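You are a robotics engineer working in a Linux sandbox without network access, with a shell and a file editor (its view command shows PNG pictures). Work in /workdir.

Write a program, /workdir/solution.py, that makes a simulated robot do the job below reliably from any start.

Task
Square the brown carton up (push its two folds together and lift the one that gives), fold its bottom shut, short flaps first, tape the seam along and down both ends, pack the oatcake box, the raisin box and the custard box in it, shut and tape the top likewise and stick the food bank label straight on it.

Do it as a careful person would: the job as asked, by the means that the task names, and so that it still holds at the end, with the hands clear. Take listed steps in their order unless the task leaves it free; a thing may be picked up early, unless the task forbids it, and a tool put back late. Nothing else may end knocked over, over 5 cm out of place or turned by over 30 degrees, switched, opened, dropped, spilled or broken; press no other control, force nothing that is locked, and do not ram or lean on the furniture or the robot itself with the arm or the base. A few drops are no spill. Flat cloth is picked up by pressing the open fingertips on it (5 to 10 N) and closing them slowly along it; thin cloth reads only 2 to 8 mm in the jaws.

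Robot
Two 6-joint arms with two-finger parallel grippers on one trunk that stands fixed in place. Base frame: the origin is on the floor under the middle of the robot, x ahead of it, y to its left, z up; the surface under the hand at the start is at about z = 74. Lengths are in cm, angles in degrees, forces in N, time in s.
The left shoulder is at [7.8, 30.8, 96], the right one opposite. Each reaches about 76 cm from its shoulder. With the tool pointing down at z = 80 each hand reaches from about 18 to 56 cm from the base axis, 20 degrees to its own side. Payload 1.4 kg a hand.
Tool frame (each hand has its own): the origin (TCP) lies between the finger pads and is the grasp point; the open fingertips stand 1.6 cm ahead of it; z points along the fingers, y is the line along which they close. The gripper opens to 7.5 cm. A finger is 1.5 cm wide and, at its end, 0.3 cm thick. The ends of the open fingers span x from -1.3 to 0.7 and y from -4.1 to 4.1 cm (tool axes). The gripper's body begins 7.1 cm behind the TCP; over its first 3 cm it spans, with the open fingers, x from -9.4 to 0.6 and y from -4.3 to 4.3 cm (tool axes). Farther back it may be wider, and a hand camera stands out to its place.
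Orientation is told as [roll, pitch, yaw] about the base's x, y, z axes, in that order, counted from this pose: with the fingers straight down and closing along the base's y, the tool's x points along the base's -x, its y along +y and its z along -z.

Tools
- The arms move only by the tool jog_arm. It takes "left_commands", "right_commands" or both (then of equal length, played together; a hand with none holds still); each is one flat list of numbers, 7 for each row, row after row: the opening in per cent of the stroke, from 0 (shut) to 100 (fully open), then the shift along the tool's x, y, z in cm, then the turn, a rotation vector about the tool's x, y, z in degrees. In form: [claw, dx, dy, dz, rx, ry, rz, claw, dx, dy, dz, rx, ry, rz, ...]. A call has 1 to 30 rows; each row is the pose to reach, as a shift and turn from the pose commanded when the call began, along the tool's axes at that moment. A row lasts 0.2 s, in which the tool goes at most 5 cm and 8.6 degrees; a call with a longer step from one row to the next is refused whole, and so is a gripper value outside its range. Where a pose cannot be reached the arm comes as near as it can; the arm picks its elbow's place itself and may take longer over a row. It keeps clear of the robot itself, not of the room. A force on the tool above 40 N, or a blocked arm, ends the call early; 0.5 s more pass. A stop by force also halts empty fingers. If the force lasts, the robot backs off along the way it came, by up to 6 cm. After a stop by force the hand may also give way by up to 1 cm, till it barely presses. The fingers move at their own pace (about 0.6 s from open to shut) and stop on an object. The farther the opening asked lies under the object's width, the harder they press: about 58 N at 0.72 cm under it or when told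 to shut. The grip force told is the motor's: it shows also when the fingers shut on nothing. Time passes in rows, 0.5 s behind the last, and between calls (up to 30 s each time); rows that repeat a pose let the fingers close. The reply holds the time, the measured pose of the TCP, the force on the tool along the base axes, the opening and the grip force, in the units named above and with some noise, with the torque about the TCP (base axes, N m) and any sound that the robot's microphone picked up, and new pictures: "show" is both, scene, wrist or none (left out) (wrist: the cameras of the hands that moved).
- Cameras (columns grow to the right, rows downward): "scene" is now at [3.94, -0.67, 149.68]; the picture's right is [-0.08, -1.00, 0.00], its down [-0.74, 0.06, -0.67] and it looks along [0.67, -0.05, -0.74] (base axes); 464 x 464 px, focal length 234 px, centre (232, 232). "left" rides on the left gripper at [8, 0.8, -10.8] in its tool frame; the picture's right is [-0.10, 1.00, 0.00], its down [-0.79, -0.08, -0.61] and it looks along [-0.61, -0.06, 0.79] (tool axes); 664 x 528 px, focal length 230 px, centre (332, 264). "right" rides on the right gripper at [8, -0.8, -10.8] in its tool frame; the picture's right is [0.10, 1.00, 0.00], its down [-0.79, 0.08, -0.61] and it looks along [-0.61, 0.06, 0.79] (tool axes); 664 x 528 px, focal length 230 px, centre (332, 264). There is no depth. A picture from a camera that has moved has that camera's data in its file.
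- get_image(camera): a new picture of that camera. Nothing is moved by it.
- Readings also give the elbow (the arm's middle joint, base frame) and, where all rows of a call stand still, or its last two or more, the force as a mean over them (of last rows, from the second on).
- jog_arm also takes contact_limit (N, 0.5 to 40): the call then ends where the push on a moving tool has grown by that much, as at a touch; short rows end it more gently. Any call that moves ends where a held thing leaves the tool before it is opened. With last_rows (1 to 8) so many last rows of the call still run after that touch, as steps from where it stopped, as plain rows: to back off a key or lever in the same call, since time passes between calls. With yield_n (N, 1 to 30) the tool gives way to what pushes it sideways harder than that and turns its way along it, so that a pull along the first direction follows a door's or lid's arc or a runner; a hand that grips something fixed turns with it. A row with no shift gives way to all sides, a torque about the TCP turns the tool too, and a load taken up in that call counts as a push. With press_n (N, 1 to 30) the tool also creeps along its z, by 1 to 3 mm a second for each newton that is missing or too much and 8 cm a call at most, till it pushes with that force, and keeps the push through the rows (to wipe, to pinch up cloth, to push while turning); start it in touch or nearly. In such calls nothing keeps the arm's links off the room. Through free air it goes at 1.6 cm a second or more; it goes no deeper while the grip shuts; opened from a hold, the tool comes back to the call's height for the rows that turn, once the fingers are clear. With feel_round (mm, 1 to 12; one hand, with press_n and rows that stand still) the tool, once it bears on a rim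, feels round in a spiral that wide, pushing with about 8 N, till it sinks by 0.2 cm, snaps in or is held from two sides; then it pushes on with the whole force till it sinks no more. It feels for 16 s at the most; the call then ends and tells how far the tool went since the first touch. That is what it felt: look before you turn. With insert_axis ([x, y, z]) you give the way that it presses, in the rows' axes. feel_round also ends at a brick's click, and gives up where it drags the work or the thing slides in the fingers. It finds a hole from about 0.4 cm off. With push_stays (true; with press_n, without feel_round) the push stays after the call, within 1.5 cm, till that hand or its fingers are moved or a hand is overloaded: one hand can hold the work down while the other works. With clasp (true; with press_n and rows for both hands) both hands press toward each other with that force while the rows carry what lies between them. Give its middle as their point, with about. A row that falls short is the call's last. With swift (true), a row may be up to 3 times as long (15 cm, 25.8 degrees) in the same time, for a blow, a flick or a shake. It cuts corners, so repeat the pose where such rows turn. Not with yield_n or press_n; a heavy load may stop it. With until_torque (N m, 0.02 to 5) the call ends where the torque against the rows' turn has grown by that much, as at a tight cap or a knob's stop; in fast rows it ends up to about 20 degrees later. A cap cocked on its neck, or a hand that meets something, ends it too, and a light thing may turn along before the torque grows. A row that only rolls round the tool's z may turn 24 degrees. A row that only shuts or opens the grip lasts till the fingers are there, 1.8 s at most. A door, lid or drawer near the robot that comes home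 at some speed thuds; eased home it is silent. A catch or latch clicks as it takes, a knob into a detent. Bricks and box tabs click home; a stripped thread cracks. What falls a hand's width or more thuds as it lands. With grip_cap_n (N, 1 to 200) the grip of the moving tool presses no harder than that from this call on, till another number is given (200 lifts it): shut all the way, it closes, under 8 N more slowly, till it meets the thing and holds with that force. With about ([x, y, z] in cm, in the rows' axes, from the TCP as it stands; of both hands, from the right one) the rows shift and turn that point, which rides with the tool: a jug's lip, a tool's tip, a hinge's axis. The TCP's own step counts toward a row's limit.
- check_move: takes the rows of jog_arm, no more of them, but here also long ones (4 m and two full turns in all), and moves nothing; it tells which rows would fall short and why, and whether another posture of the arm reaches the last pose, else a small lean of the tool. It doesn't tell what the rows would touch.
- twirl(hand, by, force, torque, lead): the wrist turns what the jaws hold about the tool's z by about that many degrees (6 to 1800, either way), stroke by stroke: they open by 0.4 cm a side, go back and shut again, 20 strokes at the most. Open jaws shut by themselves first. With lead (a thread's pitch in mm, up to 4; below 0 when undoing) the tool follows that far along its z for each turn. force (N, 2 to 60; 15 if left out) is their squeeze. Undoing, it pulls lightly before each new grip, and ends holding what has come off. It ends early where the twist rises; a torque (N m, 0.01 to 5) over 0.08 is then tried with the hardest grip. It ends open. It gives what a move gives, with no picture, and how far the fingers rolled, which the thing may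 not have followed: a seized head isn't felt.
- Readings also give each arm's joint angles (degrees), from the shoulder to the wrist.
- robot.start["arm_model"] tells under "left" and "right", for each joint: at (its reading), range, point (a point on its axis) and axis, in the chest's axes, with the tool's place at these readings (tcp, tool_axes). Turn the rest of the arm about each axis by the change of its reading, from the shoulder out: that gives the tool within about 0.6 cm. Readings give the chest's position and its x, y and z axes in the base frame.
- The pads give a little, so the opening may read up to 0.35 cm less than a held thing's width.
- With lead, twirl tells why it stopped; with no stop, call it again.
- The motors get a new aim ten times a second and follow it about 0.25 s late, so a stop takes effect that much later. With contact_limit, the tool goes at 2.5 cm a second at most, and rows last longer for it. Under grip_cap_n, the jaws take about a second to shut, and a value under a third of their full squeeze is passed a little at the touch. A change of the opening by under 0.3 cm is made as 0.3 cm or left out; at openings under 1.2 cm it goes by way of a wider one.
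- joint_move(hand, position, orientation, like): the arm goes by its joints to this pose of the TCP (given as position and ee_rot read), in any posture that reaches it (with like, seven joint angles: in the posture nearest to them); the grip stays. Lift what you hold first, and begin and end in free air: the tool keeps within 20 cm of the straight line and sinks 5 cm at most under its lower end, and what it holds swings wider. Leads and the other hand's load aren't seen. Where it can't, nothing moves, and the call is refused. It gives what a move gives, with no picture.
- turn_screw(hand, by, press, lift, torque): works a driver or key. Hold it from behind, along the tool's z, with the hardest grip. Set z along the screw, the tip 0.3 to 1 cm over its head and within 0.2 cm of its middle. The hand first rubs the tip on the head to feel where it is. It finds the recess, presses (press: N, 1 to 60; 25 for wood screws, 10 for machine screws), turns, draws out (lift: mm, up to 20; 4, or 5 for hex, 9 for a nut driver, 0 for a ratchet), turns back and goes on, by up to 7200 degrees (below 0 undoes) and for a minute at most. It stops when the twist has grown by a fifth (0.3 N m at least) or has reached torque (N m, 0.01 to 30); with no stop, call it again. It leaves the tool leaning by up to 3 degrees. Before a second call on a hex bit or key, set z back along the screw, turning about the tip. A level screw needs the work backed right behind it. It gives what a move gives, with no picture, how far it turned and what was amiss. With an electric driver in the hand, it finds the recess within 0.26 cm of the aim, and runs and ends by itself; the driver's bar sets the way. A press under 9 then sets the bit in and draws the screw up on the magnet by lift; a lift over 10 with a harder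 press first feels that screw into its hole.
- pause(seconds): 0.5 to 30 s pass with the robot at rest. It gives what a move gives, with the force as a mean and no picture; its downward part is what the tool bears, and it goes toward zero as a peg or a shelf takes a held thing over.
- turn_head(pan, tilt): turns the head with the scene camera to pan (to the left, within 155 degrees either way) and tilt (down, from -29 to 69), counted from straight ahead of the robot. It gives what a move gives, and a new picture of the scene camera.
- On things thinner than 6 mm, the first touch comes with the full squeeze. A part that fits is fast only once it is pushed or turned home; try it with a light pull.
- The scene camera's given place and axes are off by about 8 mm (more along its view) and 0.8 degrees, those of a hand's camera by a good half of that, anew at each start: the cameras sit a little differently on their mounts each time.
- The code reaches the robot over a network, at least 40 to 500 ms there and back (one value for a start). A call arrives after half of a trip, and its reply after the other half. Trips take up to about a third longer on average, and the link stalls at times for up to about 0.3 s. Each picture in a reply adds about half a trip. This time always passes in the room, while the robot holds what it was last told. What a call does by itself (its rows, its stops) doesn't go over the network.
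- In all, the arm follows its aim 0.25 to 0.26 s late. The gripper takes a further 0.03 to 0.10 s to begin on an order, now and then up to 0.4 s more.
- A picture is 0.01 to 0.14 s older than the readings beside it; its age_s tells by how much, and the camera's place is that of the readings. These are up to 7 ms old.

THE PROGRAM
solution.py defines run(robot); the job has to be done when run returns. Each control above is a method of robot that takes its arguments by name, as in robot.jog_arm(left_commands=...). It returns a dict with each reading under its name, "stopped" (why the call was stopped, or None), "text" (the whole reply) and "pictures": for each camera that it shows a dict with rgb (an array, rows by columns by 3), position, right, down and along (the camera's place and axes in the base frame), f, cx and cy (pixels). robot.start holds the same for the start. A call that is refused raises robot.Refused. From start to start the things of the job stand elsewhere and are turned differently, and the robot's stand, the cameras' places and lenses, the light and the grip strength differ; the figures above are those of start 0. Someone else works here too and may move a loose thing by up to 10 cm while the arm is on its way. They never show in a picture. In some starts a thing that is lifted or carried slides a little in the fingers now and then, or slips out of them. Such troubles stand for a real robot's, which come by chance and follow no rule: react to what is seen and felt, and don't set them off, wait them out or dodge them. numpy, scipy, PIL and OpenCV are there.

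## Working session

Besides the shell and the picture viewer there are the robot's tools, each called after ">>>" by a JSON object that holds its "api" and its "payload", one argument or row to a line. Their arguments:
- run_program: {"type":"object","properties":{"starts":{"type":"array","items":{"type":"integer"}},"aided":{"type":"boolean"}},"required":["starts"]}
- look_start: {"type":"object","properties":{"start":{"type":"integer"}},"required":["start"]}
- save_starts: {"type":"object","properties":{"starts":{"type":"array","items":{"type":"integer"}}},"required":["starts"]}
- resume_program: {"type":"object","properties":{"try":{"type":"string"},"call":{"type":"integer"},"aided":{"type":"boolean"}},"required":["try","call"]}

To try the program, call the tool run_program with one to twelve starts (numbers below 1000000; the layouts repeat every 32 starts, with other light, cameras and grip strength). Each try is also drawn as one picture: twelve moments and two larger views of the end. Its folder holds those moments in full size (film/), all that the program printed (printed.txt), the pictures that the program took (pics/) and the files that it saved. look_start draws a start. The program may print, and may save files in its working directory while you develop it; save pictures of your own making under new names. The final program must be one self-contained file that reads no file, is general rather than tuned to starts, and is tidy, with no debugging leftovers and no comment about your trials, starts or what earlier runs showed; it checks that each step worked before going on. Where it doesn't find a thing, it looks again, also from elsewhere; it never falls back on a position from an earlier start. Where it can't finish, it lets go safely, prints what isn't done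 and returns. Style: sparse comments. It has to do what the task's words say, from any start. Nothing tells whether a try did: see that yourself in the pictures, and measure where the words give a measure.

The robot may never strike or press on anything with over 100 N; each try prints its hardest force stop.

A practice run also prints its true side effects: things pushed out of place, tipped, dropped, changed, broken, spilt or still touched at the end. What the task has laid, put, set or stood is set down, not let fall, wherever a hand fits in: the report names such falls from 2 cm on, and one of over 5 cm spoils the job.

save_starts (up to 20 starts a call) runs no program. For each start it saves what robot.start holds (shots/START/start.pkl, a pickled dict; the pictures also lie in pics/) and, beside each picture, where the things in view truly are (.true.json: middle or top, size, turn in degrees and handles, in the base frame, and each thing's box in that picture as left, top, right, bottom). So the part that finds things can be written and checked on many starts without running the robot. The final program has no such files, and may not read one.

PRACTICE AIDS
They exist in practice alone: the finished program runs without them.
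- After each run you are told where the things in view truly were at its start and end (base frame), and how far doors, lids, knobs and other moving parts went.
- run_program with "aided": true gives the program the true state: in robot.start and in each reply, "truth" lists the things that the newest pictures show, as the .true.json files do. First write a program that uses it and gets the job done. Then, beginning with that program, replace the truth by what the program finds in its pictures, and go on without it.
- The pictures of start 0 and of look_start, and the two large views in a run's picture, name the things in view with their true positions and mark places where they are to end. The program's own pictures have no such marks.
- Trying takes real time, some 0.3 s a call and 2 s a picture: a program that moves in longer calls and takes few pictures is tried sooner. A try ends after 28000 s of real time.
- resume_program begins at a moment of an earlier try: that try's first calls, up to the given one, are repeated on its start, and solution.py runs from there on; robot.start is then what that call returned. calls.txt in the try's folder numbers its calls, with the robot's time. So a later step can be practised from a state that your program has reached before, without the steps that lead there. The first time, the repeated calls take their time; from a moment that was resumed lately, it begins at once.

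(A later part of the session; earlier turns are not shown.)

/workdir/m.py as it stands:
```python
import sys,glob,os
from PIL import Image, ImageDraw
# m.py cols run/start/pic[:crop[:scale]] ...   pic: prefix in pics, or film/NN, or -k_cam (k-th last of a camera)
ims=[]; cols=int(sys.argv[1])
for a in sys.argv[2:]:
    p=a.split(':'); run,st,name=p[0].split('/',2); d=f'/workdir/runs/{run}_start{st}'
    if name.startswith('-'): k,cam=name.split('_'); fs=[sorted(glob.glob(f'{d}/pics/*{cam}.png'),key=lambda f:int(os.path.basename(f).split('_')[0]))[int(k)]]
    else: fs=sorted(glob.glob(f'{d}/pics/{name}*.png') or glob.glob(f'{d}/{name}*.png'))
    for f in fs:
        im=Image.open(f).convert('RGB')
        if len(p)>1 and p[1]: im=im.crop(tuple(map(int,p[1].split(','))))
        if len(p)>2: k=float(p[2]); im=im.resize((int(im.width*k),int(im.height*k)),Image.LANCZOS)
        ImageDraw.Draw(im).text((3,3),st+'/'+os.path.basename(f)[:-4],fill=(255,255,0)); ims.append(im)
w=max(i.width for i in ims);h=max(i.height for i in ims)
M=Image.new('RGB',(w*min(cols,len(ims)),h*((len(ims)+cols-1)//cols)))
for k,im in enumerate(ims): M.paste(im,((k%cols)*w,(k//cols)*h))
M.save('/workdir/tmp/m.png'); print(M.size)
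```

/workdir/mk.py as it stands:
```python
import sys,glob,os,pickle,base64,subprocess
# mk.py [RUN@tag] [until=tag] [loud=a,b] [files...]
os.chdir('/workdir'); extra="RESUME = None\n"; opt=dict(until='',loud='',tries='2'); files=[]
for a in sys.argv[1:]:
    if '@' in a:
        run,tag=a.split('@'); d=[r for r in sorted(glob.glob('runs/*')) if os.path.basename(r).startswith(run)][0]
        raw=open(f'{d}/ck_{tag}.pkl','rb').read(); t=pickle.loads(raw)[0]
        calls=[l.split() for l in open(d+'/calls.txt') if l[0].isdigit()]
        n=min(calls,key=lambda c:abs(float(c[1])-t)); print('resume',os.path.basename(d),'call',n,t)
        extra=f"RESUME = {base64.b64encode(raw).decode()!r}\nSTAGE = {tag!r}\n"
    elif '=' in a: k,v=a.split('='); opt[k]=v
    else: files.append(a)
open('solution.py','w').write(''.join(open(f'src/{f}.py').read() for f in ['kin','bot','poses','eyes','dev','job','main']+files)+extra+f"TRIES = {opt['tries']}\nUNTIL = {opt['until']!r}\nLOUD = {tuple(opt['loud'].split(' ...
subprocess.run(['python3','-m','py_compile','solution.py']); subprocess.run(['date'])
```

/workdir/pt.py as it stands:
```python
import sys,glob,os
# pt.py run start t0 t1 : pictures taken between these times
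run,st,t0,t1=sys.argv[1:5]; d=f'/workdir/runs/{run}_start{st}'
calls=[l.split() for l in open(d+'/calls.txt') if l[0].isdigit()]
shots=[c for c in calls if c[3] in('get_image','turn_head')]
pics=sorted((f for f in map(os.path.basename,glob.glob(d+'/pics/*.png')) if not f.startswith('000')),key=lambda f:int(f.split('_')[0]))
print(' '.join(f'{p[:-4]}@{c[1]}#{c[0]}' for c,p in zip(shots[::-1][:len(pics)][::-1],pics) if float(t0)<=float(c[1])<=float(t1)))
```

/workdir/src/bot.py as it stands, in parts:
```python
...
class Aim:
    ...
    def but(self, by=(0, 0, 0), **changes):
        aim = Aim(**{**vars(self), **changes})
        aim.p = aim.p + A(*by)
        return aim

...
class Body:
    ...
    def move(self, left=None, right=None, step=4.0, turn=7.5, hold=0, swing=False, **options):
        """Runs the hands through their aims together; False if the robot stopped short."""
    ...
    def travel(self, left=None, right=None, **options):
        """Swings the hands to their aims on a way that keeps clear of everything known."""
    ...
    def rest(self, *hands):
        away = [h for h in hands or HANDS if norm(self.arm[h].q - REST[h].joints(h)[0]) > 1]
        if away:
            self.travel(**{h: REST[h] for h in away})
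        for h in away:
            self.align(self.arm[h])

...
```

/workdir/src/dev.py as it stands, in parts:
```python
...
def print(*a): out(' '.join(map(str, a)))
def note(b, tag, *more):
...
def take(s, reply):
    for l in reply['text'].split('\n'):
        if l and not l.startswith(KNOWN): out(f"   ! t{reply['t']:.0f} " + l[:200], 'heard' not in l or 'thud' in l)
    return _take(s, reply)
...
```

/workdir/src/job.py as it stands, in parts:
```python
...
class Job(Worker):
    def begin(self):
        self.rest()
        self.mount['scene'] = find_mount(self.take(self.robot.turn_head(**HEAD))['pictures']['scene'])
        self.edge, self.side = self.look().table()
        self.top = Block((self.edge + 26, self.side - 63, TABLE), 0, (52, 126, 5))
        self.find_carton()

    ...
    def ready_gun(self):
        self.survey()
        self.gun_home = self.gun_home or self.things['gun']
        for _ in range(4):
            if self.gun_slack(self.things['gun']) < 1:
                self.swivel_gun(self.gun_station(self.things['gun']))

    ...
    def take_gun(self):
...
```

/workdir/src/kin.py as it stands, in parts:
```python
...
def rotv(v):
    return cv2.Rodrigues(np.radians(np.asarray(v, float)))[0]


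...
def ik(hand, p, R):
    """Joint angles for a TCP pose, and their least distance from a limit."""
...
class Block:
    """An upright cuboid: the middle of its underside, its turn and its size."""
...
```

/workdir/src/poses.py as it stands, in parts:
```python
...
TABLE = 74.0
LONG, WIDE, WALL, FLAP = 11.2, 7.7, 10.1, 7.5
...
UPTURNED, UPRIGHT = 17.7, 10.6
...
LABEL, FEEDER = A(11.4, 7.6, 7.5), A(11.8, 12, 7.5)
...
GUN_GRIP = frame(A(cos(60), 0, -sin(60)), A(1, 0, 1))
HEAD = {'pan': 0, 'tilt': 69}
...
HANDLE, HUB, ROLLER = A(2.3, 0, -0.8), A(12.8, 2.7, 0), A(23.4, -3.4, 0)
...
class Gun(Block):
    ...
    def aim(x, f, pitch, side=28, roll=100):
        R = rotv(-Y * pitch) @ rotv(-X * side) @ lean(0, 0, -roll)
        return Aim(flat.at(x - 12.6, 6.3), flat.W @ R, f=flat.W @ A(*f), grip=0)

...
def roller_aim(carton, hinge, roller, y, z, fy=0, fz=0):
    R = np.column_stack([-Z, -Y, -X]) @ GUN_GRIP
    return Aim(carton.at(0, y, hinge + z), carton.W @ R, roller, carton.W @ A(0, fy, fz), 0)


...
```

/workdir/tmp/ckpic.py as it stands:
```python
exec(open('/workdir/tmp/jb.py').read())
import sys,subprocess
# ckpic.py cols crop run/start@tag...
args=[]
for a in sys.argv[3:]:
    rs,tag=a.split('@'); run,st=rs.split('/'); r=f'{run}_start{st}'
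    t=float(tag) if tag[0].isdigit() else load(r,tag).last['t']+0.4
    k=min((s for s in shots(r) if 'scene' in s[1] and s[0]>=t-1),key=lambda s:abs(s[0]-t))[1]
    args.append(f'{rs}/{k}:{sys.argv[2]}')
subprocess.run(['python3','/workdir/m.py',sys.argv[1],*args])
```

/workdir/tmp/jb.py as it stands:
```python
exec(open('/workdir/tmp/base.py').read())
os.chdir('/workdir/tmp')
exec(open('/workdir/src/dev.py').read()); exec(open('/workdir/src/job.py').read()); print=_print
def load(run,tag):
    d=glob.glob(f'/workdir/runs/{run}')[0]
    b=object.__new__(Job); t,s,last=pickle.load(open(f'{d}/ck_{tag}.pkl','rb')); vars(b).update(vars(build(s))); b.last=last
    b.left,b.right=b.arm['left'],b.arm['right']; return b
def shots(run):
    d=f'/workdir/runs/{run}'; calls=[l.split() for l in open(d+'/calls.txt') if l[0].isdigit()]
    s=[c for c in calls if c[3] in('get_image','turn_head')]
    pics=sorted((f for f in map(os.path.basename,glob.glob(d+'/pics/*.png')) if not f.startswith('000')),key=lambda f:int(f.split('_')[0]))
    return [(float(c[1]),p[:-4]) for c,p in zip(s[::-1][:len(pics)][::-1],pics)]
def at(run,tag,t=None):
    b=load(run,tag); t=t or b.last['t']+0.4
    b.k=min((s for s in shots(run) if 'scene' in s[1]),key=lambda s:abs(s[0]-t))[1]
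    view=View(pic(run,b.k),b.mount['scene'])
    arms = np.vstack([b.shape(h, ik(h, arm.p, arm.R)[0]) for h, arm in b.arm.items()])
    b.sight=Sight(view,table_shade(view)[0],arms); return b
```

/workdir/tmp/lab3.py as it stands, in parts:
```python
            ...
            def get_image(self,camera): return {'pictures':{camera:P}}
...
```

```bash
cd /workdir && python3 m.py 2 127/30/025:100,60,564,460 127/10/$(python3 pt.py 127 10 34 37 | grep -o '[0-9]*_left' | head -1):100,60,564,460; sed -n 20,27p runs/127_start30/calls.txt | cut -c1-200; cat > src/x1.py <<'E'

def lift_box(self, name, grasp, _f=Job.lift_box):
    go = self.go
    def g(*a, **k):
        go(*a, **k); note(self, 'g', name, self.left.force, self.left.q - ik('left', self.left.p, self.left.R)[0], self.left.trim)
        if name[0] == 'c' and k.get('step') == 1: self.robot.get_image(camera='left'); self.robot.get_image(camera='scene')
    self.go = g
    try: _f(self, name, grasp)
    finally: del self.go
Job.lift_box = lift_box
E
python3 mk.py until=clear tries=1 loud=g x1
```

```text
(928, 400)
20 31.8 s jog_arm
21 31.9 s get_image
22 32.9 s jog_arm
23 34.1 s jog_arm
24 36.5 s jog_arm
25 42.2 s jog_arm
26 42.3 s get_image
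27 48.7 s jog_arm
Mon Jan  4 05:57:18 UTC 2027
```

View /workdir/tmp/m.png

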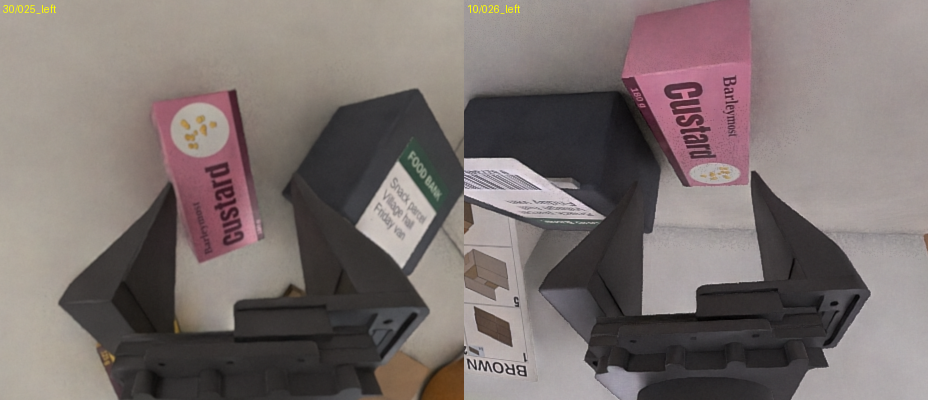

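>>> {"api": "run_program", "payload": {
  "starts": [30],
  "aided": true
}}

```text
start 30: the program ran to its end; ended at 42 s after 31 calls; force stops 0; side effects: none; picture: runs/128_start30/film.png
truly, at the start (base frame, cm): brown carton middle [52.0, -12.5, 74.2], turned -90.0 degrees; oatcake box middle [40.5, 19.0, 76.0], turned -124.0 degrees; brown carton inside top [47.5, -12.5, 81.8], turned -90.0 degrees; raisin box middle [53.2, 8.1, 75.8], turned -132.0 degrees; custard box middle [68.5, 13.4, 76.1], turned 50.0 degrees; food bank label middle [74.0, 0.0, 81.5], turned -90.0 degrees; brown carton left bottom flap middle [43.5, -9.0, 74.8], turned to 0.0 degrees (shut 90.0, open 0.0); brown carton front bottom flap middle [43.1, -12.5, 74.2], turned to 0.0 degrees (shut 90.0, open 0.0); brown carton back bottom flap middle [43.1, -27.5, 75.1], turned to 0.0 degrees (shut 90.0, open 0.0); brown carton left wall middle [52.0, -9.0, 74.8], turned to 2.0 degrees (shut 90.0, open 0.0); brown carton back wall middle [52.0, -27.5, 75.1], turned to 178.0 degrees (shut 90.0, open 0.0); brown carton left top flap middle [60.5, -9.0, 74.8], turned to 0.0 degrees (shut 90.0, open 0.0); brown carton front top flap middle [60.9, -12.5, 74.2], turned to 0.0 degrees (shut 90.0, open 0.0); brown carton back top flap middle [60.9, -27.5, 75.1], turned to 0.0 degrees (shut 90.0, open 0.0)
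truly, at the end (base frame, cm): raisin box middle [53.2, 8.1, 75.8], turned -132.0 degrees; custard box middle [68.5, 13.4, 76.1], turned 50.0 degrees; food bank label middle [74.0, 0.0, 81.5], turned -90.0 degrees; label feeder middle [76.6, 0.0, 77.7], turned -90.0 degrees; brown carton left wall middle [52.0, -9.0, 74.8], turned to 2.0 degrees (shut 90.0, open 0.0); brown carton front bottom flap middle [43.1, -12.5, 74.2], turned to 0.0 degrees (shut 90.0, open 0.0); brown carton right bottom flap middle [43.5, -31.0, 74.4], turned to -0.0 degrees (shut 90.0, open 0.0); brown carton back bottom flap middle [43.1, -27.5, 75.1], turned to 0.0 degrees (shut 90.0, open 0.0); brown carton back top flap middle [60.9, -27.5, 75.1], turned to 0.0 degrees (shut 90.0, open 0.0); brown carton back wall middle [52.0, -27.5, 75.1], turned to 178.0 degrees (shut 90.0, open 0.0)
truly, parts that move: brown carton left bottom flap turns from 90 (shut) to 0 (open) degrees: 0 at the start, 0 to 0 on the way, 0 at the end; brown carton front bottom flap turns from 90 (shut) to 0 (open) degrees: 0 at the start, 0 to 0 on the way, 0 at the end; brown carton back bottom flap turns from 90 (shut) to 0 (open) degrees: 0 at the start, 0 to 0 on the way, 0 at the end; brown carton left wall turns from 90 (shut) to 0 (open) degrees: 2 at the start, 2 to 2 on the way, 2 at the end; brown carton back wall turns from 90 (shut) to 0 (open) degrees: 178 at the start, 178 to 178 on the way, 178 at the end; brown carton left top flap turns from 90 (shut) to 0 (open) degrees: 0 at the start, 0 to 0 on the way, 0 at the end; brown carton front top flap turns from 90 (shut) to 0 (open) degrees: 0 at the start, 0 to 0 on the way, 0 at the end; brown carton back top flap turns from 90 (shut) to 0 (open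) degrees: 0 at the start, 0 to 0 on the way, 0 at the end
[g t9] oat[40.5, 19.0, 76.0] y-124 t0 [0.6 0.4 1.5] [0.  0.2 0.1 -0.1 -0.1 0.1] [0. 0. 0. 0. 0. 0.] Le[0.1 0.1 0.1] lw=2
[g t10] oat[40.5, 19.0, 76.0] y-124 t0 [1.3 -1.  1.5] [0.2 0.2 0.3 -0.4 -0.1 0.3] [0. 0. 0. 0. 0. 0.] Le[0.1 0.1 0.2] lw=2
[g t13] oat[40.5, 19.0, 76.0] y-124 t0 [0.1 0. 1. ] [-0.1 -0.1 -0.1 0.2 -0.1 -0.2] [0.  0.1 0.3 -0.4 0.  0.3] Le[0. -0. -0.1] lw=2
[g t16] oat[40.5, 19.0, 76.0] y-124 t0 [-1.8 0.5 1.5] [-0.1 -0.4 -0.2 0.4 -0.1 -0.4] [0.  0.1 0.3 -0.4 0.  0.3] Le[-0.1 -0.1 -0.3] lw=2
[g t17] oat[40.6, 19.0, 81.3] y-124 t0 [3.6 0.3 -4.2] [-0.2 -0.8 0.2 -0.1 -0.3 -0.5] [0.  0.1 0.2 -0.3 0.  0.2] Le[-0.1 -0. -0.4] lw=2
[g t32] cus[68.5, 13.4, 76.1] y50 t0 [-1.  0.  1.5] [-0.3 0.6 -0.5 0.5 -0.1 0. ] [0. 0. 0. -0. 0. 0.] Le[0.1 -0.3 0.4] lw=2
[g t33] cus[68.5, 13.4, 76.1] y50 t0 [3.2 -1.8 0.8] [-0.1 0.4 -0.  0.2 -0.1 0.2] [0. 0. 0. -0. 0. 0.] Le[0.2 -0.2 0.5] lw=2
[g t36] cus[68.5, 13.4, 76.1] y50 t0 [-2.8 1.1 0.9] [0.  1.  0.7 -1.4 0.1 0. ] [-0.1 0.2 0. -0.  0.  0. ] Le[0.2 -0.1 1.2] lw=2
clear_table: a finger came down on the custard box
TROUBLE clear a finger came down on the custard box 38.8
END clear 38.8
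```

```bash
cd /workdir && tail -12 runs/127_start18/full.txt | cut -c1-170; for r in runs/127_* runs/119_* runs/108_*; do grep -B4 -A2 "^\[toppled" $r/full.txt | grep -E "carton t|clasp|toppled" | sed 's/ t[0-9]*\]/]/; s/ [a-z]*[wf]=.*//; s/ h1[58].. a-*[0-9]*//; s/\[carton\] //; s/\(clasp\] [-0-9.]*\).*/\1/; s/\[toppled\]//' | tr '\n' ' ' | sed "s|^|${r:5} |"; echo; done | grep .
```

```text
  ! t759 stopped in row 14 (left hand): the force on the tool passed its limit at 41 N (the readings are from after the stop); the commanded pose is now the measured one
setting down: an arm was stopped on its way
  ! t762 stopped in row 3 (left hand): the force on the tool passed its limit at 43 N (the readings are from after the stop); the commanded pose is now the measured one
setting down: an arm was stopped
  ! t765 stopped in row 4 (left hand): the force on the tool passed its limit at 44 N (the readings are from after the stop); the commanded pose is now the measured one
setting down: an arm was stopped
[align t770] left [0.3 0.5 0.5] [-1.6 4.3 -0. ] btf=19 lbf=91
[align t770] left [0. -0.1 0.1] [-0.4 0.9 -0. ] btf=19 lbf=91
  ! t780 heard: thud
pack: the oatcake box is not to be seen as it should be
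TROUBLE pack1 the oatcake box is not to be seen as it should be 800.4
END pack1 800.4
127_start10 [37.8 -1.2] -0.80 fit0.99 [clasp] -0.27  Le[0.2 0. 0.4] Re[-0.1 0.1 0.1] [43.3 -1. ] 0.80 fit1.00  
127_start11 [38.6 -0.6] 1.10 fit0.99 [clasp] -0.27  Le[0.5 -0.  0.3] Re[-0.2 0.  0.2] [42.3 -0.9] 3.10 fit1.00  
127_start14 [38.1 -1. ] -2.60 fit0.99 [clasp] -0.24  Le[0.3 -0.1 0.8] Re[0.2 0.2 0.8] [40.7 -0.8] -4.10 fit0.99  
127_start16 [41.3 -0.9] 1.90 fit0.99 [clasp] -0.45  Le[0.9 0.3 0.4] Re[0.1 0.1 0.2] [45.5 -0.9] 3.00 fit1.00  
127_start18 [38.1 -1. ] 0.00 fit1.00 [clasp] -0.20  Le[0.6 -0.3 1.8] Re[0.6 -0.1 0.9] [48.7 -0.8] 7.50 fit0.89  
127_start29 [39.2 -0.9] 1.10 fit0.99 [clasp] -0.63  Le[0.5 0.1 0.2] Re[-0.  0.3 0.6] [42.5 -0.6] 1.10 fit1.00  
127_start4 [38.7 -0.5] -2.20 fit0.99 [clasp] -0.46  Le[0.1 -0.1 0.1] Re[0.1 -0.1 0.1] [43.2 -0.6] -2.30 fit1.00  
127_start6 [39.8 -0.3] -0.40 fit0.99 [clasp] -0.62  Le[0.5 -0.1 0.7] Re[-0.1 0.1 0.4] [42.1 -0.5] 3.80 fit1.00  
127_start7 [41.5 -0.3] -1.10 fit0.99 [clasp] -0.58  Le[0.2 -0.3 0.2] Re[0.1 0.2 -0. ] [44.7 -0.5] -3.30 fit1.00  
119_start1 [39.9 -0.9] -0.80 fit1.00 [clasp] -0.43  Le[0.2 -0.2 0.5] Re[-0.2 0.1 0.2] [43.9 -1. ] 1.10 fit1.00  
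119_start17 [39.2 -0.6] 2.30 fit0.99 [clasp] -0.49  Le[-0.3 0.4 -0.6] Re[-0.1 0.4 0.6] 
119_start2 [37.9 -1. ] -2.20 fit0.99 [clasp] -0.41  Le[0.1 -0.  0.2] Re[-0.3 0.  0.1] [42.3 -1. ] -4.10 fit1.00  
119_start20 [38.4 -1. ] -3.70 fit0.99 [clasp] -0.36  Le[0.4 -0.1 -0.1] Re[-0.1 0.2 0.3] [42.6 -0.8] -2.30 fit1.00  
119_start25 [38.7 -0.5] 0.00 fit0.99 [clasp] -0.50  Le[0.1 -0.1 0.5] Re[0.3 -0. -0.1] [42.7 -0.6] -2.20 fit1.00  
119_start26 [41.7 -0.3] 1.50 fit0.99  [clasp] -0.35  Le[0.5 0. 0.8] Re[-0.3 0.2 0.4] [44.7 -0.5] 2.30 fit1.00  
119_start30 [40.8 -0.8] 0.40 fit1.00  [clasp] -0.25  Le[1.4 -0.  2. ] Re[0.7 -0.  1. ] [48.4 -0.8] 4.10 fit1.00  
119_start9 [38. -0.9] -1.90 fit0.99 [clasp] -0.37  Le[0.1 -0.  0.1] Re[-0.  0.2 0.2] [42. -0.8] -0.80 fit1.00  
108_start21 [42.1 -0.7] 0.40 fit0.99  [clasp] -0.53  Le[0.2 -0.1 0.3] Re[-0.  0. -0.1] [45.8 -0.9] 1.90 fit1.00  
108_start25 [38.6 -0.5] -2.20 fit0.99 [clasp] -0.53  Le[0.1 -0.2 0.6] Re[-0.1 -0.1 0.1] [42.8 -0.7] -1.50 fit0.99  
108_start30 [40.7 -1. ] 0.70 fit1.00  [clasp] -0.23  Le[0.4 0.1 0.2] Re[0.1 0.2 0.3] [44.7 -0.9] 0.40 fit1.00  
108_start8 [38.1 -1.1] -1.50 fit0.99 [clasp] -0.29  Le[0.5 -0.  0.4] Re[-0.1 0.1 0.3] [42.7 -0.9] 1.50 fit1.00  
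```

```bash
cd /workdir && python3 tmp/ckpic.py 3 210,90,464,280:1.7 119/22@1091 119/17@442 096/0@1066 119/17@1205 108/21@981 101/18@510; tail -3 runs/124_start12/printed.txt | cut -c1-200; ls runs/124_start12/film
```

```text
(1293, 646)
tape_end: an arm was stopped on its way
TROUBLE tape1 an arm was stopped on its way 523.6
END tape1 523.6
00_424s.png
01_430s.png
02_430s.png
03_445s.png
04_446s.png
05_451s.png
06_451s.png
07_476s.png
08_501s.png
09_524s.png
10_527s.png
11_527s.png
```

View /workdir/tmp/m.png

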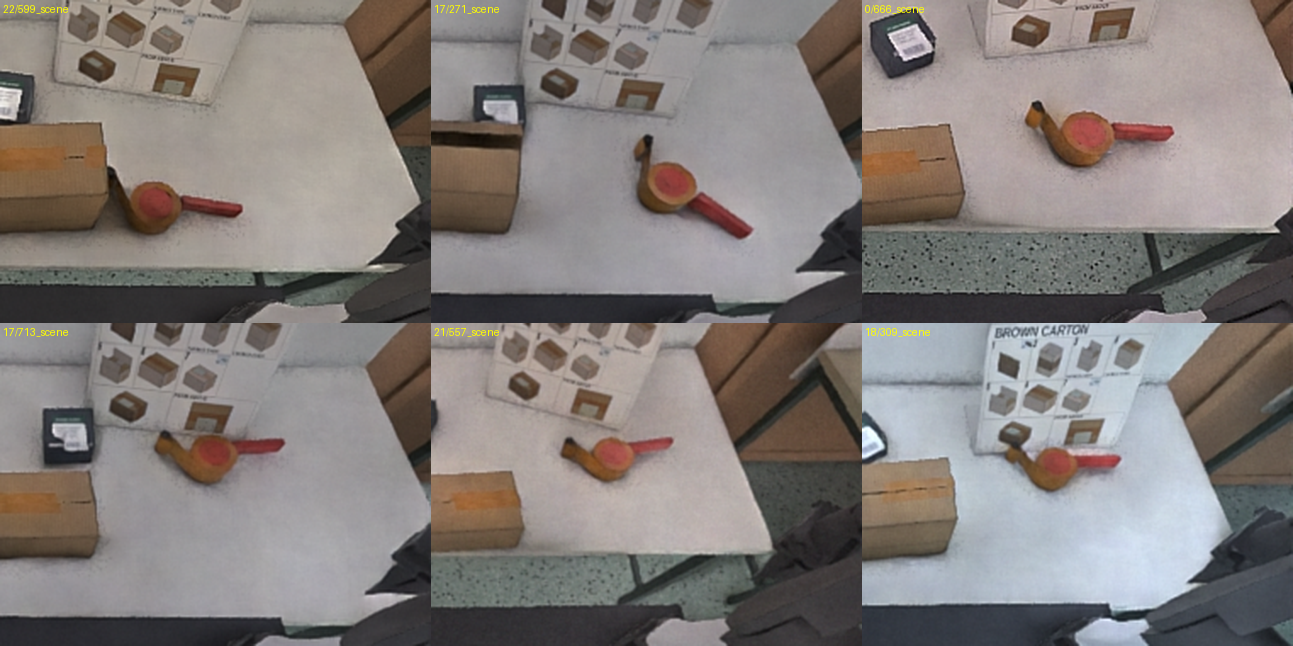

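```bash
cd /workdir && cat > src/x1.py <<'E'

def run(robot):
    b = Job(robot); b.begin(); roller = GUN_GRIP.T @ (ROLLER - HANDLE)
    for hinge, tilt in ((UPTURNED, 20), (UPRIGHT, 20), (UPTURNED, 10), (UPRIGHT, 10), (UPTURNED, 4), (UPRIGHT, 4), (UPRIGHT, 0), (UPTURNED, 0), (UPTURNED, -8)):
        try:
            b.ready_gun(); b.take_gun()
            c = Block((max(b.edge + 17, 39), -1, TABLE), 0, LABEL); a = roller_aim(c, hinge, roller, -LONG - 5, 4.2)
            b.travel(right=a.but(R=rotv(Y * tilt) @ a.R), step=3, turn=6)
            b.right.held = b.right.load = b.put_down = None
            b.move(right=b.right.aim.but(grip=45), hold=8); b.rest(); b.take(robot.turn_head(**HEAD))
            note(b, 'drop', hinge, tilt, c.foot[0], 'red tape gun')
        except Trouble as e:
            print(e); break
E
python3 mk.py loud=drop x1
```

```text
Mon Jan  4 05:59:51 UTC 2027
```

>>> {"api": "run_program", "payload": {
  "starts": [11,15,18],
  "aided": true
}}

```text
start 11: the program ran to its end; ended at 64 s after 38 calls; force stops 0; side effects: none; picture: runs/129_start11/film.png
truly, at the start (base frame, cm): brown carton middle [45.6, -14.8, 74.2], turned -91.0 degrees; oatcake box middle [36.1, 19.6, 76.0], turned -100.0 degrees; brown carton inside top [41.1, -14.7, 81.8], turned -91.0 degrees; raisin box middle [49.0, 6.6, 75.8], turned 25.0 degrees; custard box middle [47.8, 21.0, 76.1], turned -47.0 degrees; food bank label middle [70.5, 0.0, 81.5], turned -110.0 degrees; brown carton left bottom flap middle [37.1, -11.1, 74.8], turned to 0.0 degrees (shut 90.0, open 0.0); brown carton front bottom flap middle [36.7, -14.6, 74.2], turned to 0.0 degrees (shut 90.0, open 0.0); brown carton left wall middle [45.6, -11.3, 74.8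], turned to 2.0 degrees (shut 90.0, open 0.0); brown carton back bottom flap middle [36.4, -29.6, 75.1], turned to 0.0 degrees (shut 90.0, open 0.0); brown carton back wall middle [45.3, -29.8, 75.1], turned to 178.0 degrees (shut 90.0, open 0.0); brown carton left top flap middle [54.1, -11.4, 74.8], turned to 0.0 degrees (shut 90.0, open 0.0); brown carton front top flap middle [54.4, -14.9, 74.2], turned to 0.0 degrees (shut 90.0, open 0.0); brown carton back top flap middle [54.2, -29.9, 75.1], turned to 0.0 degrees (shut 90.0, open 0.0)
truly, at the end (base frame, cm): brown carton middle [45.5, -14.8, 74.6], turned -91.0 degrees; oatcake box middle [36.1, 19.6, 76.0], turned -100.0 degrees; brown carton inside top [41.0, -15.0, 82.2], turned -91.0 degrees; raisin box middle [49.0, 6.6, 75.8], turned 25.0 degrees; custard box middle [47.8, 21.0, 76.1], turned -47.0 degrees; food bank label middle [70.5, 0.0, 81.5], turned -110.0 degrees; brown carton right bottom flap middle [36.8, -33.2, 74.2], turned to 0.0 degrees (shut 90.0, open 0.0); brown carton back bottom flap middle [36.4, -29.7, 74.9], turned to 0.0 degrees (shut 90.0, open 0.0); brown carton back wall middle [45.3, -29.8, 74.9], turned to 178.0 degrees (shut 90.0, open 0.0)
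truly, parts that move: brown carton left bottom flap turns from 90 (shut) to 0 (open) degrees: 0 at the start, 0 to 0 on the way, -0 at the end; brown carton front bottom flap turns from 90 (shut) to 0 (open) degrees: 0 at the start, 0 to 0.1 on the way, 0.1 at the end; brown carton left wall turns from 90 (shut) to 0 (open) degrees: 2 at the start, 2 to 2 on the way, 2 at the end; brown carton back bottom flap turns from 90 (shut) to 0 (open) degrees: 0 at the start, 0 to 0 on the way, 0 at the end; brown carton back wall turns from 90 (shut) to 0 (open) degrees: 178 at the start, 178 to 178 on the way, 178 at the end; brown carton left top flap turns from 90 (shut) to 0 (open) degrees: 0 at the start, -0.1 to 0 on the way, -0.1 at the end; brown carton front top flap turns from 90 (shut) to 0 (open) degrees: 0 at the start, 0 to 0.2 on the way, 0.2 at the end; brown carton back top flap turns from 90 (shut) to 0 (open) degrees: 0 at the start, 0 to 0.4 on the way, 0.4 at the end
  ! t39 heard: thud
[drop t44] 17.70 20 44.85 red tape gun 
the tape gun is not to be seen as it should be

start 15: the program ran to its end; ended at 69 s after 41 calls; force stops 0; side effects: none; picture: runs/129_start15/film.png
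truly, at the start (base frame, cm): brown carton middle [48.8, -5.4, 74.2], turned -80.0 degrees; oatcake box middle [42.2, 23.3, 76.0], turned 94.0 degrees; brown carton inside top [44.4, -6.2, 81.8], turned -80.0 degrees; raisin box middle [56.1, 13.5, 75.8], turned -126.0 degrees; custard box middle [60.1, 26.1, 76.1], turned -169.0 degrees; food bank label middle [76.7, 13.3, 81.5], turned -120.0 degrees; brown carton left bottom flap middle [39.8, -3.4, 74.8], turned to 0.0 degrees (shut 90.0, open 0.0); brown carton front bottom flap middle [40.0, -6.9, 74.2], turned to 0.0 degrees (shut 90.0, open 0.0); brown carton left wall middle [48.2, -1.9, 74.8], turned to 2.0 degrees (shut 90.0, open 0.0); brown carton back bottom flap middle [42.7, -21.7, 75.1], turned to 0.0 degrees (shut 90.0, open 0.0); brown carton back wall middle [51.4, -20.1, 75.1], turned to 178.0 degrees (shut 90.0, open 0.0); brown carton left top flap middle [56.5, -0.4, 74.8], turned to 0.0 degrees (shut 90.0, open 0.0); brown carton front top flap middle [57.5, -3.8, 74.2], turned to 0.0 degrees (shut 90.0, open 0.0); brown carton back top flap middle [60.1, -18.6, 75.1], turned to 0.0 degrees (shut 90.0, open 0.0)
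truly, at the end (base frame, cm): brown carton middle [48.7, -4.9, 74.6], turned -80.0 degrees; oatcake box middle [42.2, 23.3, 76.0], turned 94.0 degrees; brown carton inside top [44.4, -5.9, 82.2], turned -80.0 degrees; raisin box middle [56.1, 13.5, 75.8], turned -126.0 degrees; custard box middle [60.1, 26.1, 76.1], turned -169.0 degrees; food bank label middle [76.7, 13.3, 81.5], turned -120.0 degrees; brown carton right bottom flap middle [43.4, -24.6, 74.2], turned to 0.0 degrees (shut 90.0, open 0.0)
truly, parts that move: brown carton left bottom flap turns from 90 (shut) to 0 (open) degrees: 0 at the start, -0.9 to 0 on the way, -0.9 at the end; brown carton front bottom flap turns from 90 (shut) to 0 (open) degrees: 0 at the start, 0 to 1 on the way, 1 at the end; brown carton left wall turns from 90 (shut) to 0 (open) degrees: 2 at the start, 2 to 2 on the way, 2 at the end; brown carton back bottom flap turns from 90 (shut) to 0 (open) degrees: 0 at the start, 0 to 0.4 on the way, 0.4 at the end; brown carton back wall turns from 90 (shut) to 0 (open) degrees: 178 at the start, 178 to 178 on the way, 178 at the end; brown carton left top flap turns from 90 (shut) to 0 (open) degrees: 0 at the start, -0.6 to 0 on the way, -0.6 at the end; brown carton front top flap turns from 90 (shut) to 0 (open) degrees: 0 at the start, 0 to 0 on the way, 0 at the end; brown carton back top flap turns from 90 (shut) to 0 (open) degrees: 0 at the start, -1 to 0 on the way, -1 at the end
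[drop t48] 17.70 20 49.35 red tape gun 
the tape gun is not to be seen as it should be

start 18: the program ran to its end; ended at 56 s after 32 calls; force stops 0; side effects: none; picture: runs/129_start18/film.png
truly, at the start (base frame, cm): brown carton middle [38.9, -15.7, 74.2], turned -97.0 degrees; oatcake box middle [27.0, 14.4, 76.0], turned 83.0 degrees; brown carton inside top [34.4, -15.2, 81.8], turned -97.0 degrees; raisin box middle [38.3, 5.5, 75.8], turned -98.0 degrees; custard box middle [47.0, 7.4, 76.1], turned -91.0 degrees; food bank label middle [59.6, 6.5, 81.5], turned -56.0 degrees; brown carton left wall middle [39.3, -12.2, 74.8], turned to 2.0 degrees (shut 90.0, open 0.0); brown carton left bottom flap middle [30.9, -11.2, 74.8], turned to 0.0 degrees (shut 90.0, open 0.0); brown carton front bottom flap middle [30.1, -14.6, 74.2], turned to 0.0 degrees (shut 90.0, open 0.0); brown carton left top flap middle [47.7, -13.2, 74.8], turned to 0.0 degrees (shut 90.0, open 0.0); brown carton back wall middle [37.1, -30.6, 75.1], turned to 178.0 degrees (shut 90.0, open 0.0); brown carton front top flap middle [47.7, -16.7, 74.2], turned to 0.0 degrees (shut 90.0, open 0.0); brown carton back bottom flap middle [28.3, -29.5, 75.1], turned to 0.0 degrees (shut 90.0, open 0.0); brown carton back top flap middle [45.9, -31.6, 75.1], turned to 0.0 degrees (shut 90.0, open 0.0); label feeder middle [61.7, 8.0, 77.7], turned -56.0 degrees; red tape gun middle [41.2, -53.9, 76.9], turned 25.0 degrees
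truly, at the end (base frame, cm): brown carton middle [38.9, -15.5, 74.2], turned -97.0 degrees; oatcake box middle [27.0, 14.4, 76.0], turned 83.0 degrees; brown carton inside top [34.4, -15.0, 81.9], turned -97.0 degrees; raisin box middle [38.3, 5.5, 75.8], turned -98.0 degrees; custard box middle [47.0, 7.4, 76.1], turned -91.0 degrees; food bank label middle [59.6, 6.5, 81.5], turned -56.0 degrees; red tape gun middle [48.9, -31.1, 79.9], turned 117.0 degrees; brown carton right top flap middle [45.1, -34.9, 74.4], turned to -0.1 degrees (shut 90.0, open 0.0); brown carton back top flap middle [45.9, -31.5, 75.1], turned to 0.5 degrees (shut 90.0, open 0.0); brown carton back wall middle [37.1, -30.4, 75.1], turned to 178.0 degrees (shut 90.0, open 0.0); brown carton front top flap middle [47.7, -16.6, 74.2], turned to 0.3 degrees (shut 90.0, open 0.0); carton leaflet middle [74.8, -43.5, 87.3], turned -86.0 degrees; brown carton back bottom flap middle [28.3, -29.4, 75.1], turned to 0.0 degrees (shut 90.0, open 0.0); brown carton left top flap middle [47.7, -13.0, 74.8], turned to -0.0 degrees (shut 90.0, open 0.0); brown carton left wall middle [39.3, -12.1, 74.8], turned to 2.0 degrees (shut 90.0, open 0.0); brown carton front bottom flap middle [30.0, -14.5, 74.2], turned to 0.2 degrees (shut 90.0, open 0.0)
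truly, parts that move: brown carton left wall turns from 90 (shut) to 0 (open) degrees: 2 at the start, 2 to 2 on the way, 2 at the end; brown carton left bottom flap turns from 90 (shut) to 0 (open) degrees: 0 at the start, 0 to 0 on the way, 0 at the end; brown carton front bottom flap turns from 90 (shut) to 0 (open) degrees: 0 at the start, 0 to 0.2 on the way, 0.2 at the end; brown carton left top flap turns from 90 (shut) to 0 (open) degrees: 0 at the start, 0 to 0 on the way, -0 at the end; brown carton back wall turns from 90 (shut) to 0 (open) degrees: 178 at the start, 178 to 178 on the way, 178 at the end; brown carton front top flap turns from 90 (shut) to 0 (open) degrees: 0 at the start, 0 to 0.3 on the way, 0.3 at the end; brown carton back bottom flap turns from 90 (shut) to 0 (open) degrees: 0 at the start, 0 to 0 on the way, 0 at the end; brown carton back top flap turns from 90 (shut) to 0 (open) degrees: 0 at the start, 0 to 0.5 on the way, 0.5 at the end
  ! t26 heard: thud
[drop t30] 17.70 20 39.00 red[48.9, -31.1, 79.9] y117 t90 
the tape gun has moved
```

```bash
cd /workdir && python3 m.py 3 129/11/film/11::0.7 129/15/film/11::0.7 129/18/film/11::0.7 129/11/$(python3 pt.py 129 11 43 46 | grep -o '[0-9]*_scene' | head -1) 129/15/$(python3 pt.py 129 15 47 50 | grep -o '[0-9]*_scene' | head -1) 129/18/$(python3 pt.py 129 18 29 32 | grep -o '[0-9]*_scene' | head -1)
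```

```text
(1392, 928)
```

View /workdir/tmp/m.png

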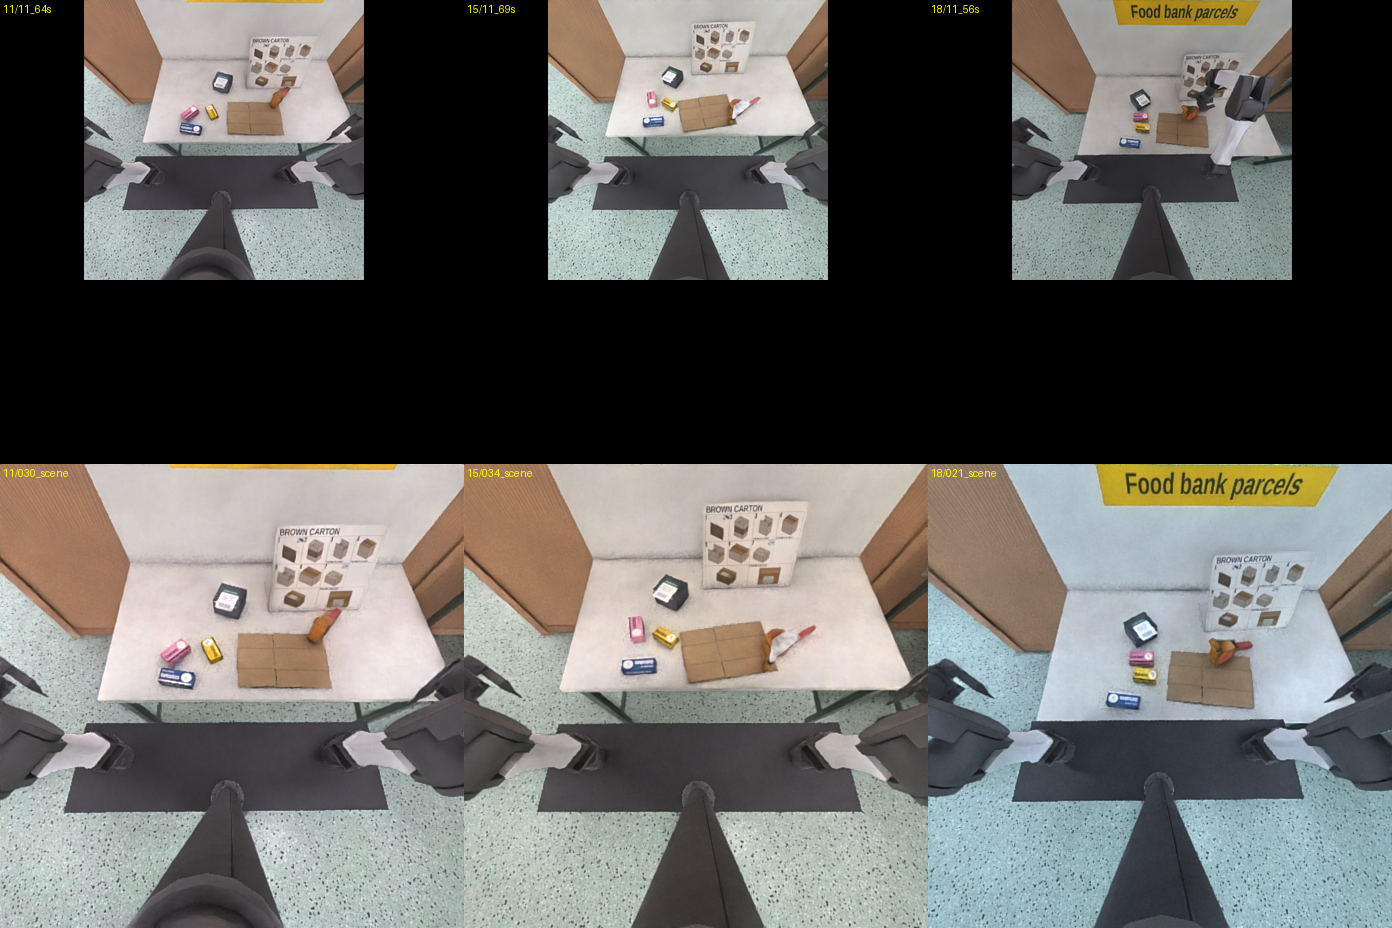

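```bash
cd /workdir && grep -E "^(20[5-9]|21[0-9]) " runs/127_start15/calls.txt | tr '\n' ';'; cat > src/x1.py <<'E'

def run(robot):
    print(robot.start['right_position'], robot.start['right_grip_width'], robot.start['text'][-300:])
    for i in range(6):
        r = robot.get_image(camera='scene')
        print([(t['centre'], t['yaw'], t['tilt']) for t in r.get('truth', []) if 'gun' in t['name']])
E
python3 mk.py x1
```

```text
205 363.4 s jog_arm;206 366.7 s jog_arm;207 367.8 s jog_arm;208 367.9 s get_image;209 369.0 s jog_arm;210 369.8 s jog_arm;211 370.6 s jog_arm;212 371.4 s jog_arm;213 372.6 s jog_arm;214 374.7 s jog_arm;215 376.5 s jog_arm;216 382.4 s jog_arm;217 384.6 s jog_arm;218 386.6 s jog_arm;219 391.5 s jog_arm;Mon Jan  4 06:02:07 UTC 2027
```

>>> {"api": "resume_program", "payload": {
  "try": "127_start15",
  "call": 216,
  "aided": true
}}

```text
start 15: the program ran to its end; ended at 384 s after 6 calls; force stops 0; side effects: wj gun on the floor; wj carton back bottom is still touched; wj carton front bottom is still touched; picture: runs/130_start15/film.png
truly, at the start (base frame, cm): brown carton middle [48.8, -5.4, 74.2], turned -80.0 degrees; oatcake box middle [42.2, 23.3, 76.0], turned 94.0 degrees; brown carton inside top [44.4, -6.2, 81.8], turned -80.0 degrees; raisin box middle [56.1, 13.5, 75.8], turned -126.0 degrees; custard box middle [60.1, 26.1, 76.1], turned -169.0 degrees; food bank label middle [76.7, 13.3, 81.5], turned -120.0 degrees; brown carton left bottom flap middle [39.8, -3.4, 74.8], turned to 0.0 degrees (shut 90.0, open 0.0); brown carton front bottom flap middle [40.0, -6.9, 74.2], turned to 0.0 degrees (shut 90.0, open 0.0); brown carton left wall middle [48.2, -1.9, 74.8], turned to 2.0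 degrees (shut 90.0, open 0.0); brown carton back bottom flap middle [42.7, -21.7, 75.1], turned to 0.0 degrees (shut 90.0, open 0.0); brown carton back wall middle [51.4, -20.1, 75.1], turned to 178.0 degrees (shut 90.0, open 0.0); brown carton left top flap middle [56.5, -0.4, 74.8], turned to 0.0 degrees (shut 90.0, open 0.0); brown carton front top flap middle [57.5, -3.8, 74.2], turned to 0.0 degrees (shut 90.0, open 0.0); brown carton back top flap middle [60.1, -18.6, 75.1], turned to 0.0 degrees (shut 90.0, open 0.0)
truly, at the end (base frame, cm): brown carton middle [34.2, -0.9, 86.6], turned -89.0 degrees; oatcake box middle [36.8, 39.0, 76.0], turned 92.0 degrees; brown carton inside top [41.9, -0.7, 91.1], turned -89.0 degrees; raisin box middle [50.4, 48.2, 75.8], turned -88.0 degrees; custard box middle [39.5, 50.4, 76.1], turned -178.0 degrees; food bank label middle [76.7, 13.3, 81.5], turned -120.0 degrees; brown carton left bottom flap middle [41.6, 6.4, 91.1], turned to 94.0 degrees (shut 90.0, open 0.0); brown carton left wall middle [41.7, 10.2, 86.6], turned to 87.5 degrees (shut 90.0, open 0.0); brown carton front bottom flap middle [38.0, -0.8, 92.3], turned to 81.2 degrees (shut 90.0, open 0.0); brown carton back bottom flap middle [45.9, -1.2, 92.7], turned to 74.9 degrees (shut 90.0, open 0.0); brown carton back wall middle [49.6, -1.1, 86.6], turned to 92.5 degrees (shut 90.0, open 0.0); brown carton left top flap middle [41.7, 10.2, 78.2], turned to 0.0 degrees (shut 90.0, open 0.0); brown carton right bottom flap middle [42.2, -8.4, 91.1], turned to 93.5 degrees (shut 90.0, open 0.0); brown carton back top flap middle [49.5, -1.1, 77.8], turned to 1.1 degrees (shut 90.0, open 0.0); brown carton front top flap middle [34.3, -0.9, 77.8],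 turned to 0.6 degrees (shut 90.0, open 0.0); label feeder middle [79.0, 12.0, 77.7], turned -120.0 degrees
truly, parts that move: brown carton left bottom flap turns from 90 (shut) to 0 (open) degrees: 0 at the start, 0 to 159.3 on the way, 94 at the end; brown carton front bottom flap turns from 90 (shut) to 0 (open) degrees: 0 at the start, -1.6 to 90.6 on the way, 81.2 at the end; brown carton left wall turns from 90 (shut) to 0 (open) degrees: 2 at the start, 2 to 135 on the way, 87.5 at the end; brown carton back bottom flap turns from 90 (shut) to 0 (open) degrees: 0 at the start, -1.7 to 90.6 on the way, 74.9 at the end; brown carton back wall turns from 90 (shut) to 0 (open) degrees: 178 at the start, 45 to 178 on the way, 92.5 at the end; brown carton left top flap turns from 90 (shut) to 0 (open) degrees: 0 at the start, 0 to 0 on the way, 0 at the end; brown carton front top flap turns from 90 (shut) to 0 (open) degrees: 0 at the start, -0.8 to 4.3 on the way, 0.6 at the end; brown carton back top flap turns from 90 (shut) to 0 (open) degrees: 0 at the start, 0 to 6 on the way, 1.1 at the end
[39.85, -21.78, 124.34] 0.0 w a turn about the tool's z of: [100.0, -140.0]
chest position: [-0.01, -0.02, 96.0]
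chest axes: [[1.0, 0.0, 0.0001], [0.0, 1.0, 0.0], [-0.0001, 0.0, 1.0]]
head pan, tilt: [0.1, 68.7]
heard: thud
stopped in row 27 (right hand): the held thing left the tool; the commanded pose is now the measured one
[]
[]
[]
[]
[]
[]
```

```bash
cd /workdir && ls runs/130_start15/pics runs/130_start15/film | tr '\n' ' '; python3 m.py 3 "130/15/00[0-3]*scene:150,40,464,330:1.4"
```

```text
runs/130_start15/film: 00_0s.png 01_24s.png 02_52s.png 03_79s.png 04_109s.png 05_142s.png 06_169s.png 07_219s.png 08_278s.png 09_344s.png 10_383s.png 11_384s.png  runs/130_start15/pics: 254_scene.json 254_scene.png 255_scene.json 255_scene.png 256_scene.json 256_scene.png 257_scene.json 257_scene.png 258_scene.json 258_scene.png 259_scene.json 259_scene.png Traceback (most recent call last):
  File "/workdir/m.py", line 14, in <module>
    w=max(i.width for i in ims);h=max(i.height for i in ims)
ValueError: max() iterable argument is empty
```

View /workdir/tmp/m.png

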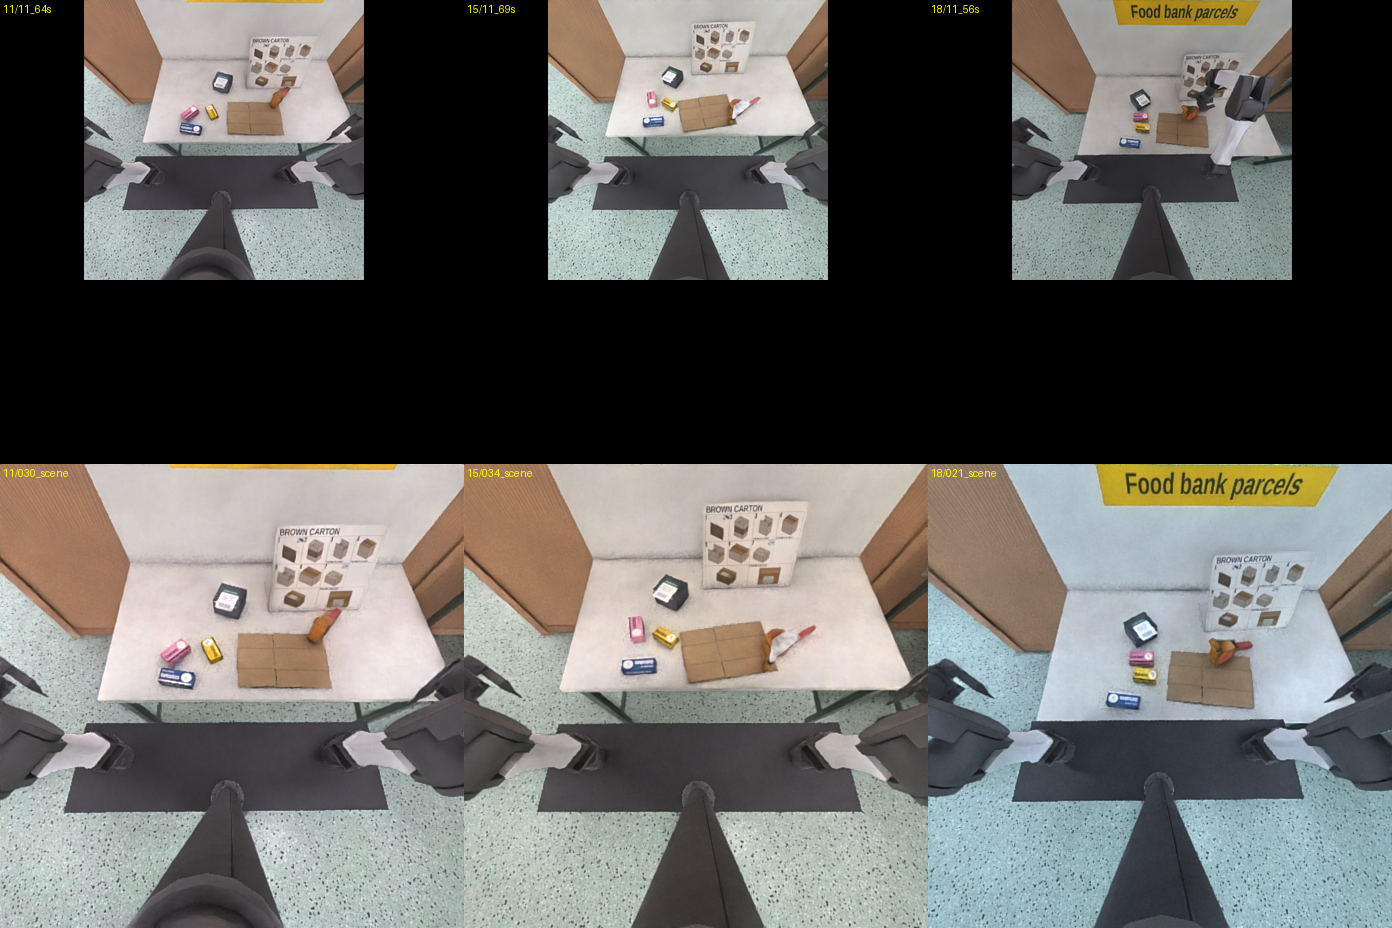

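```bash
cd /workdir && python3 m.py 3 "130/15/25[4-6]*scene:150,80,420,300:1.4"
```

```text
(1134, 308)
```

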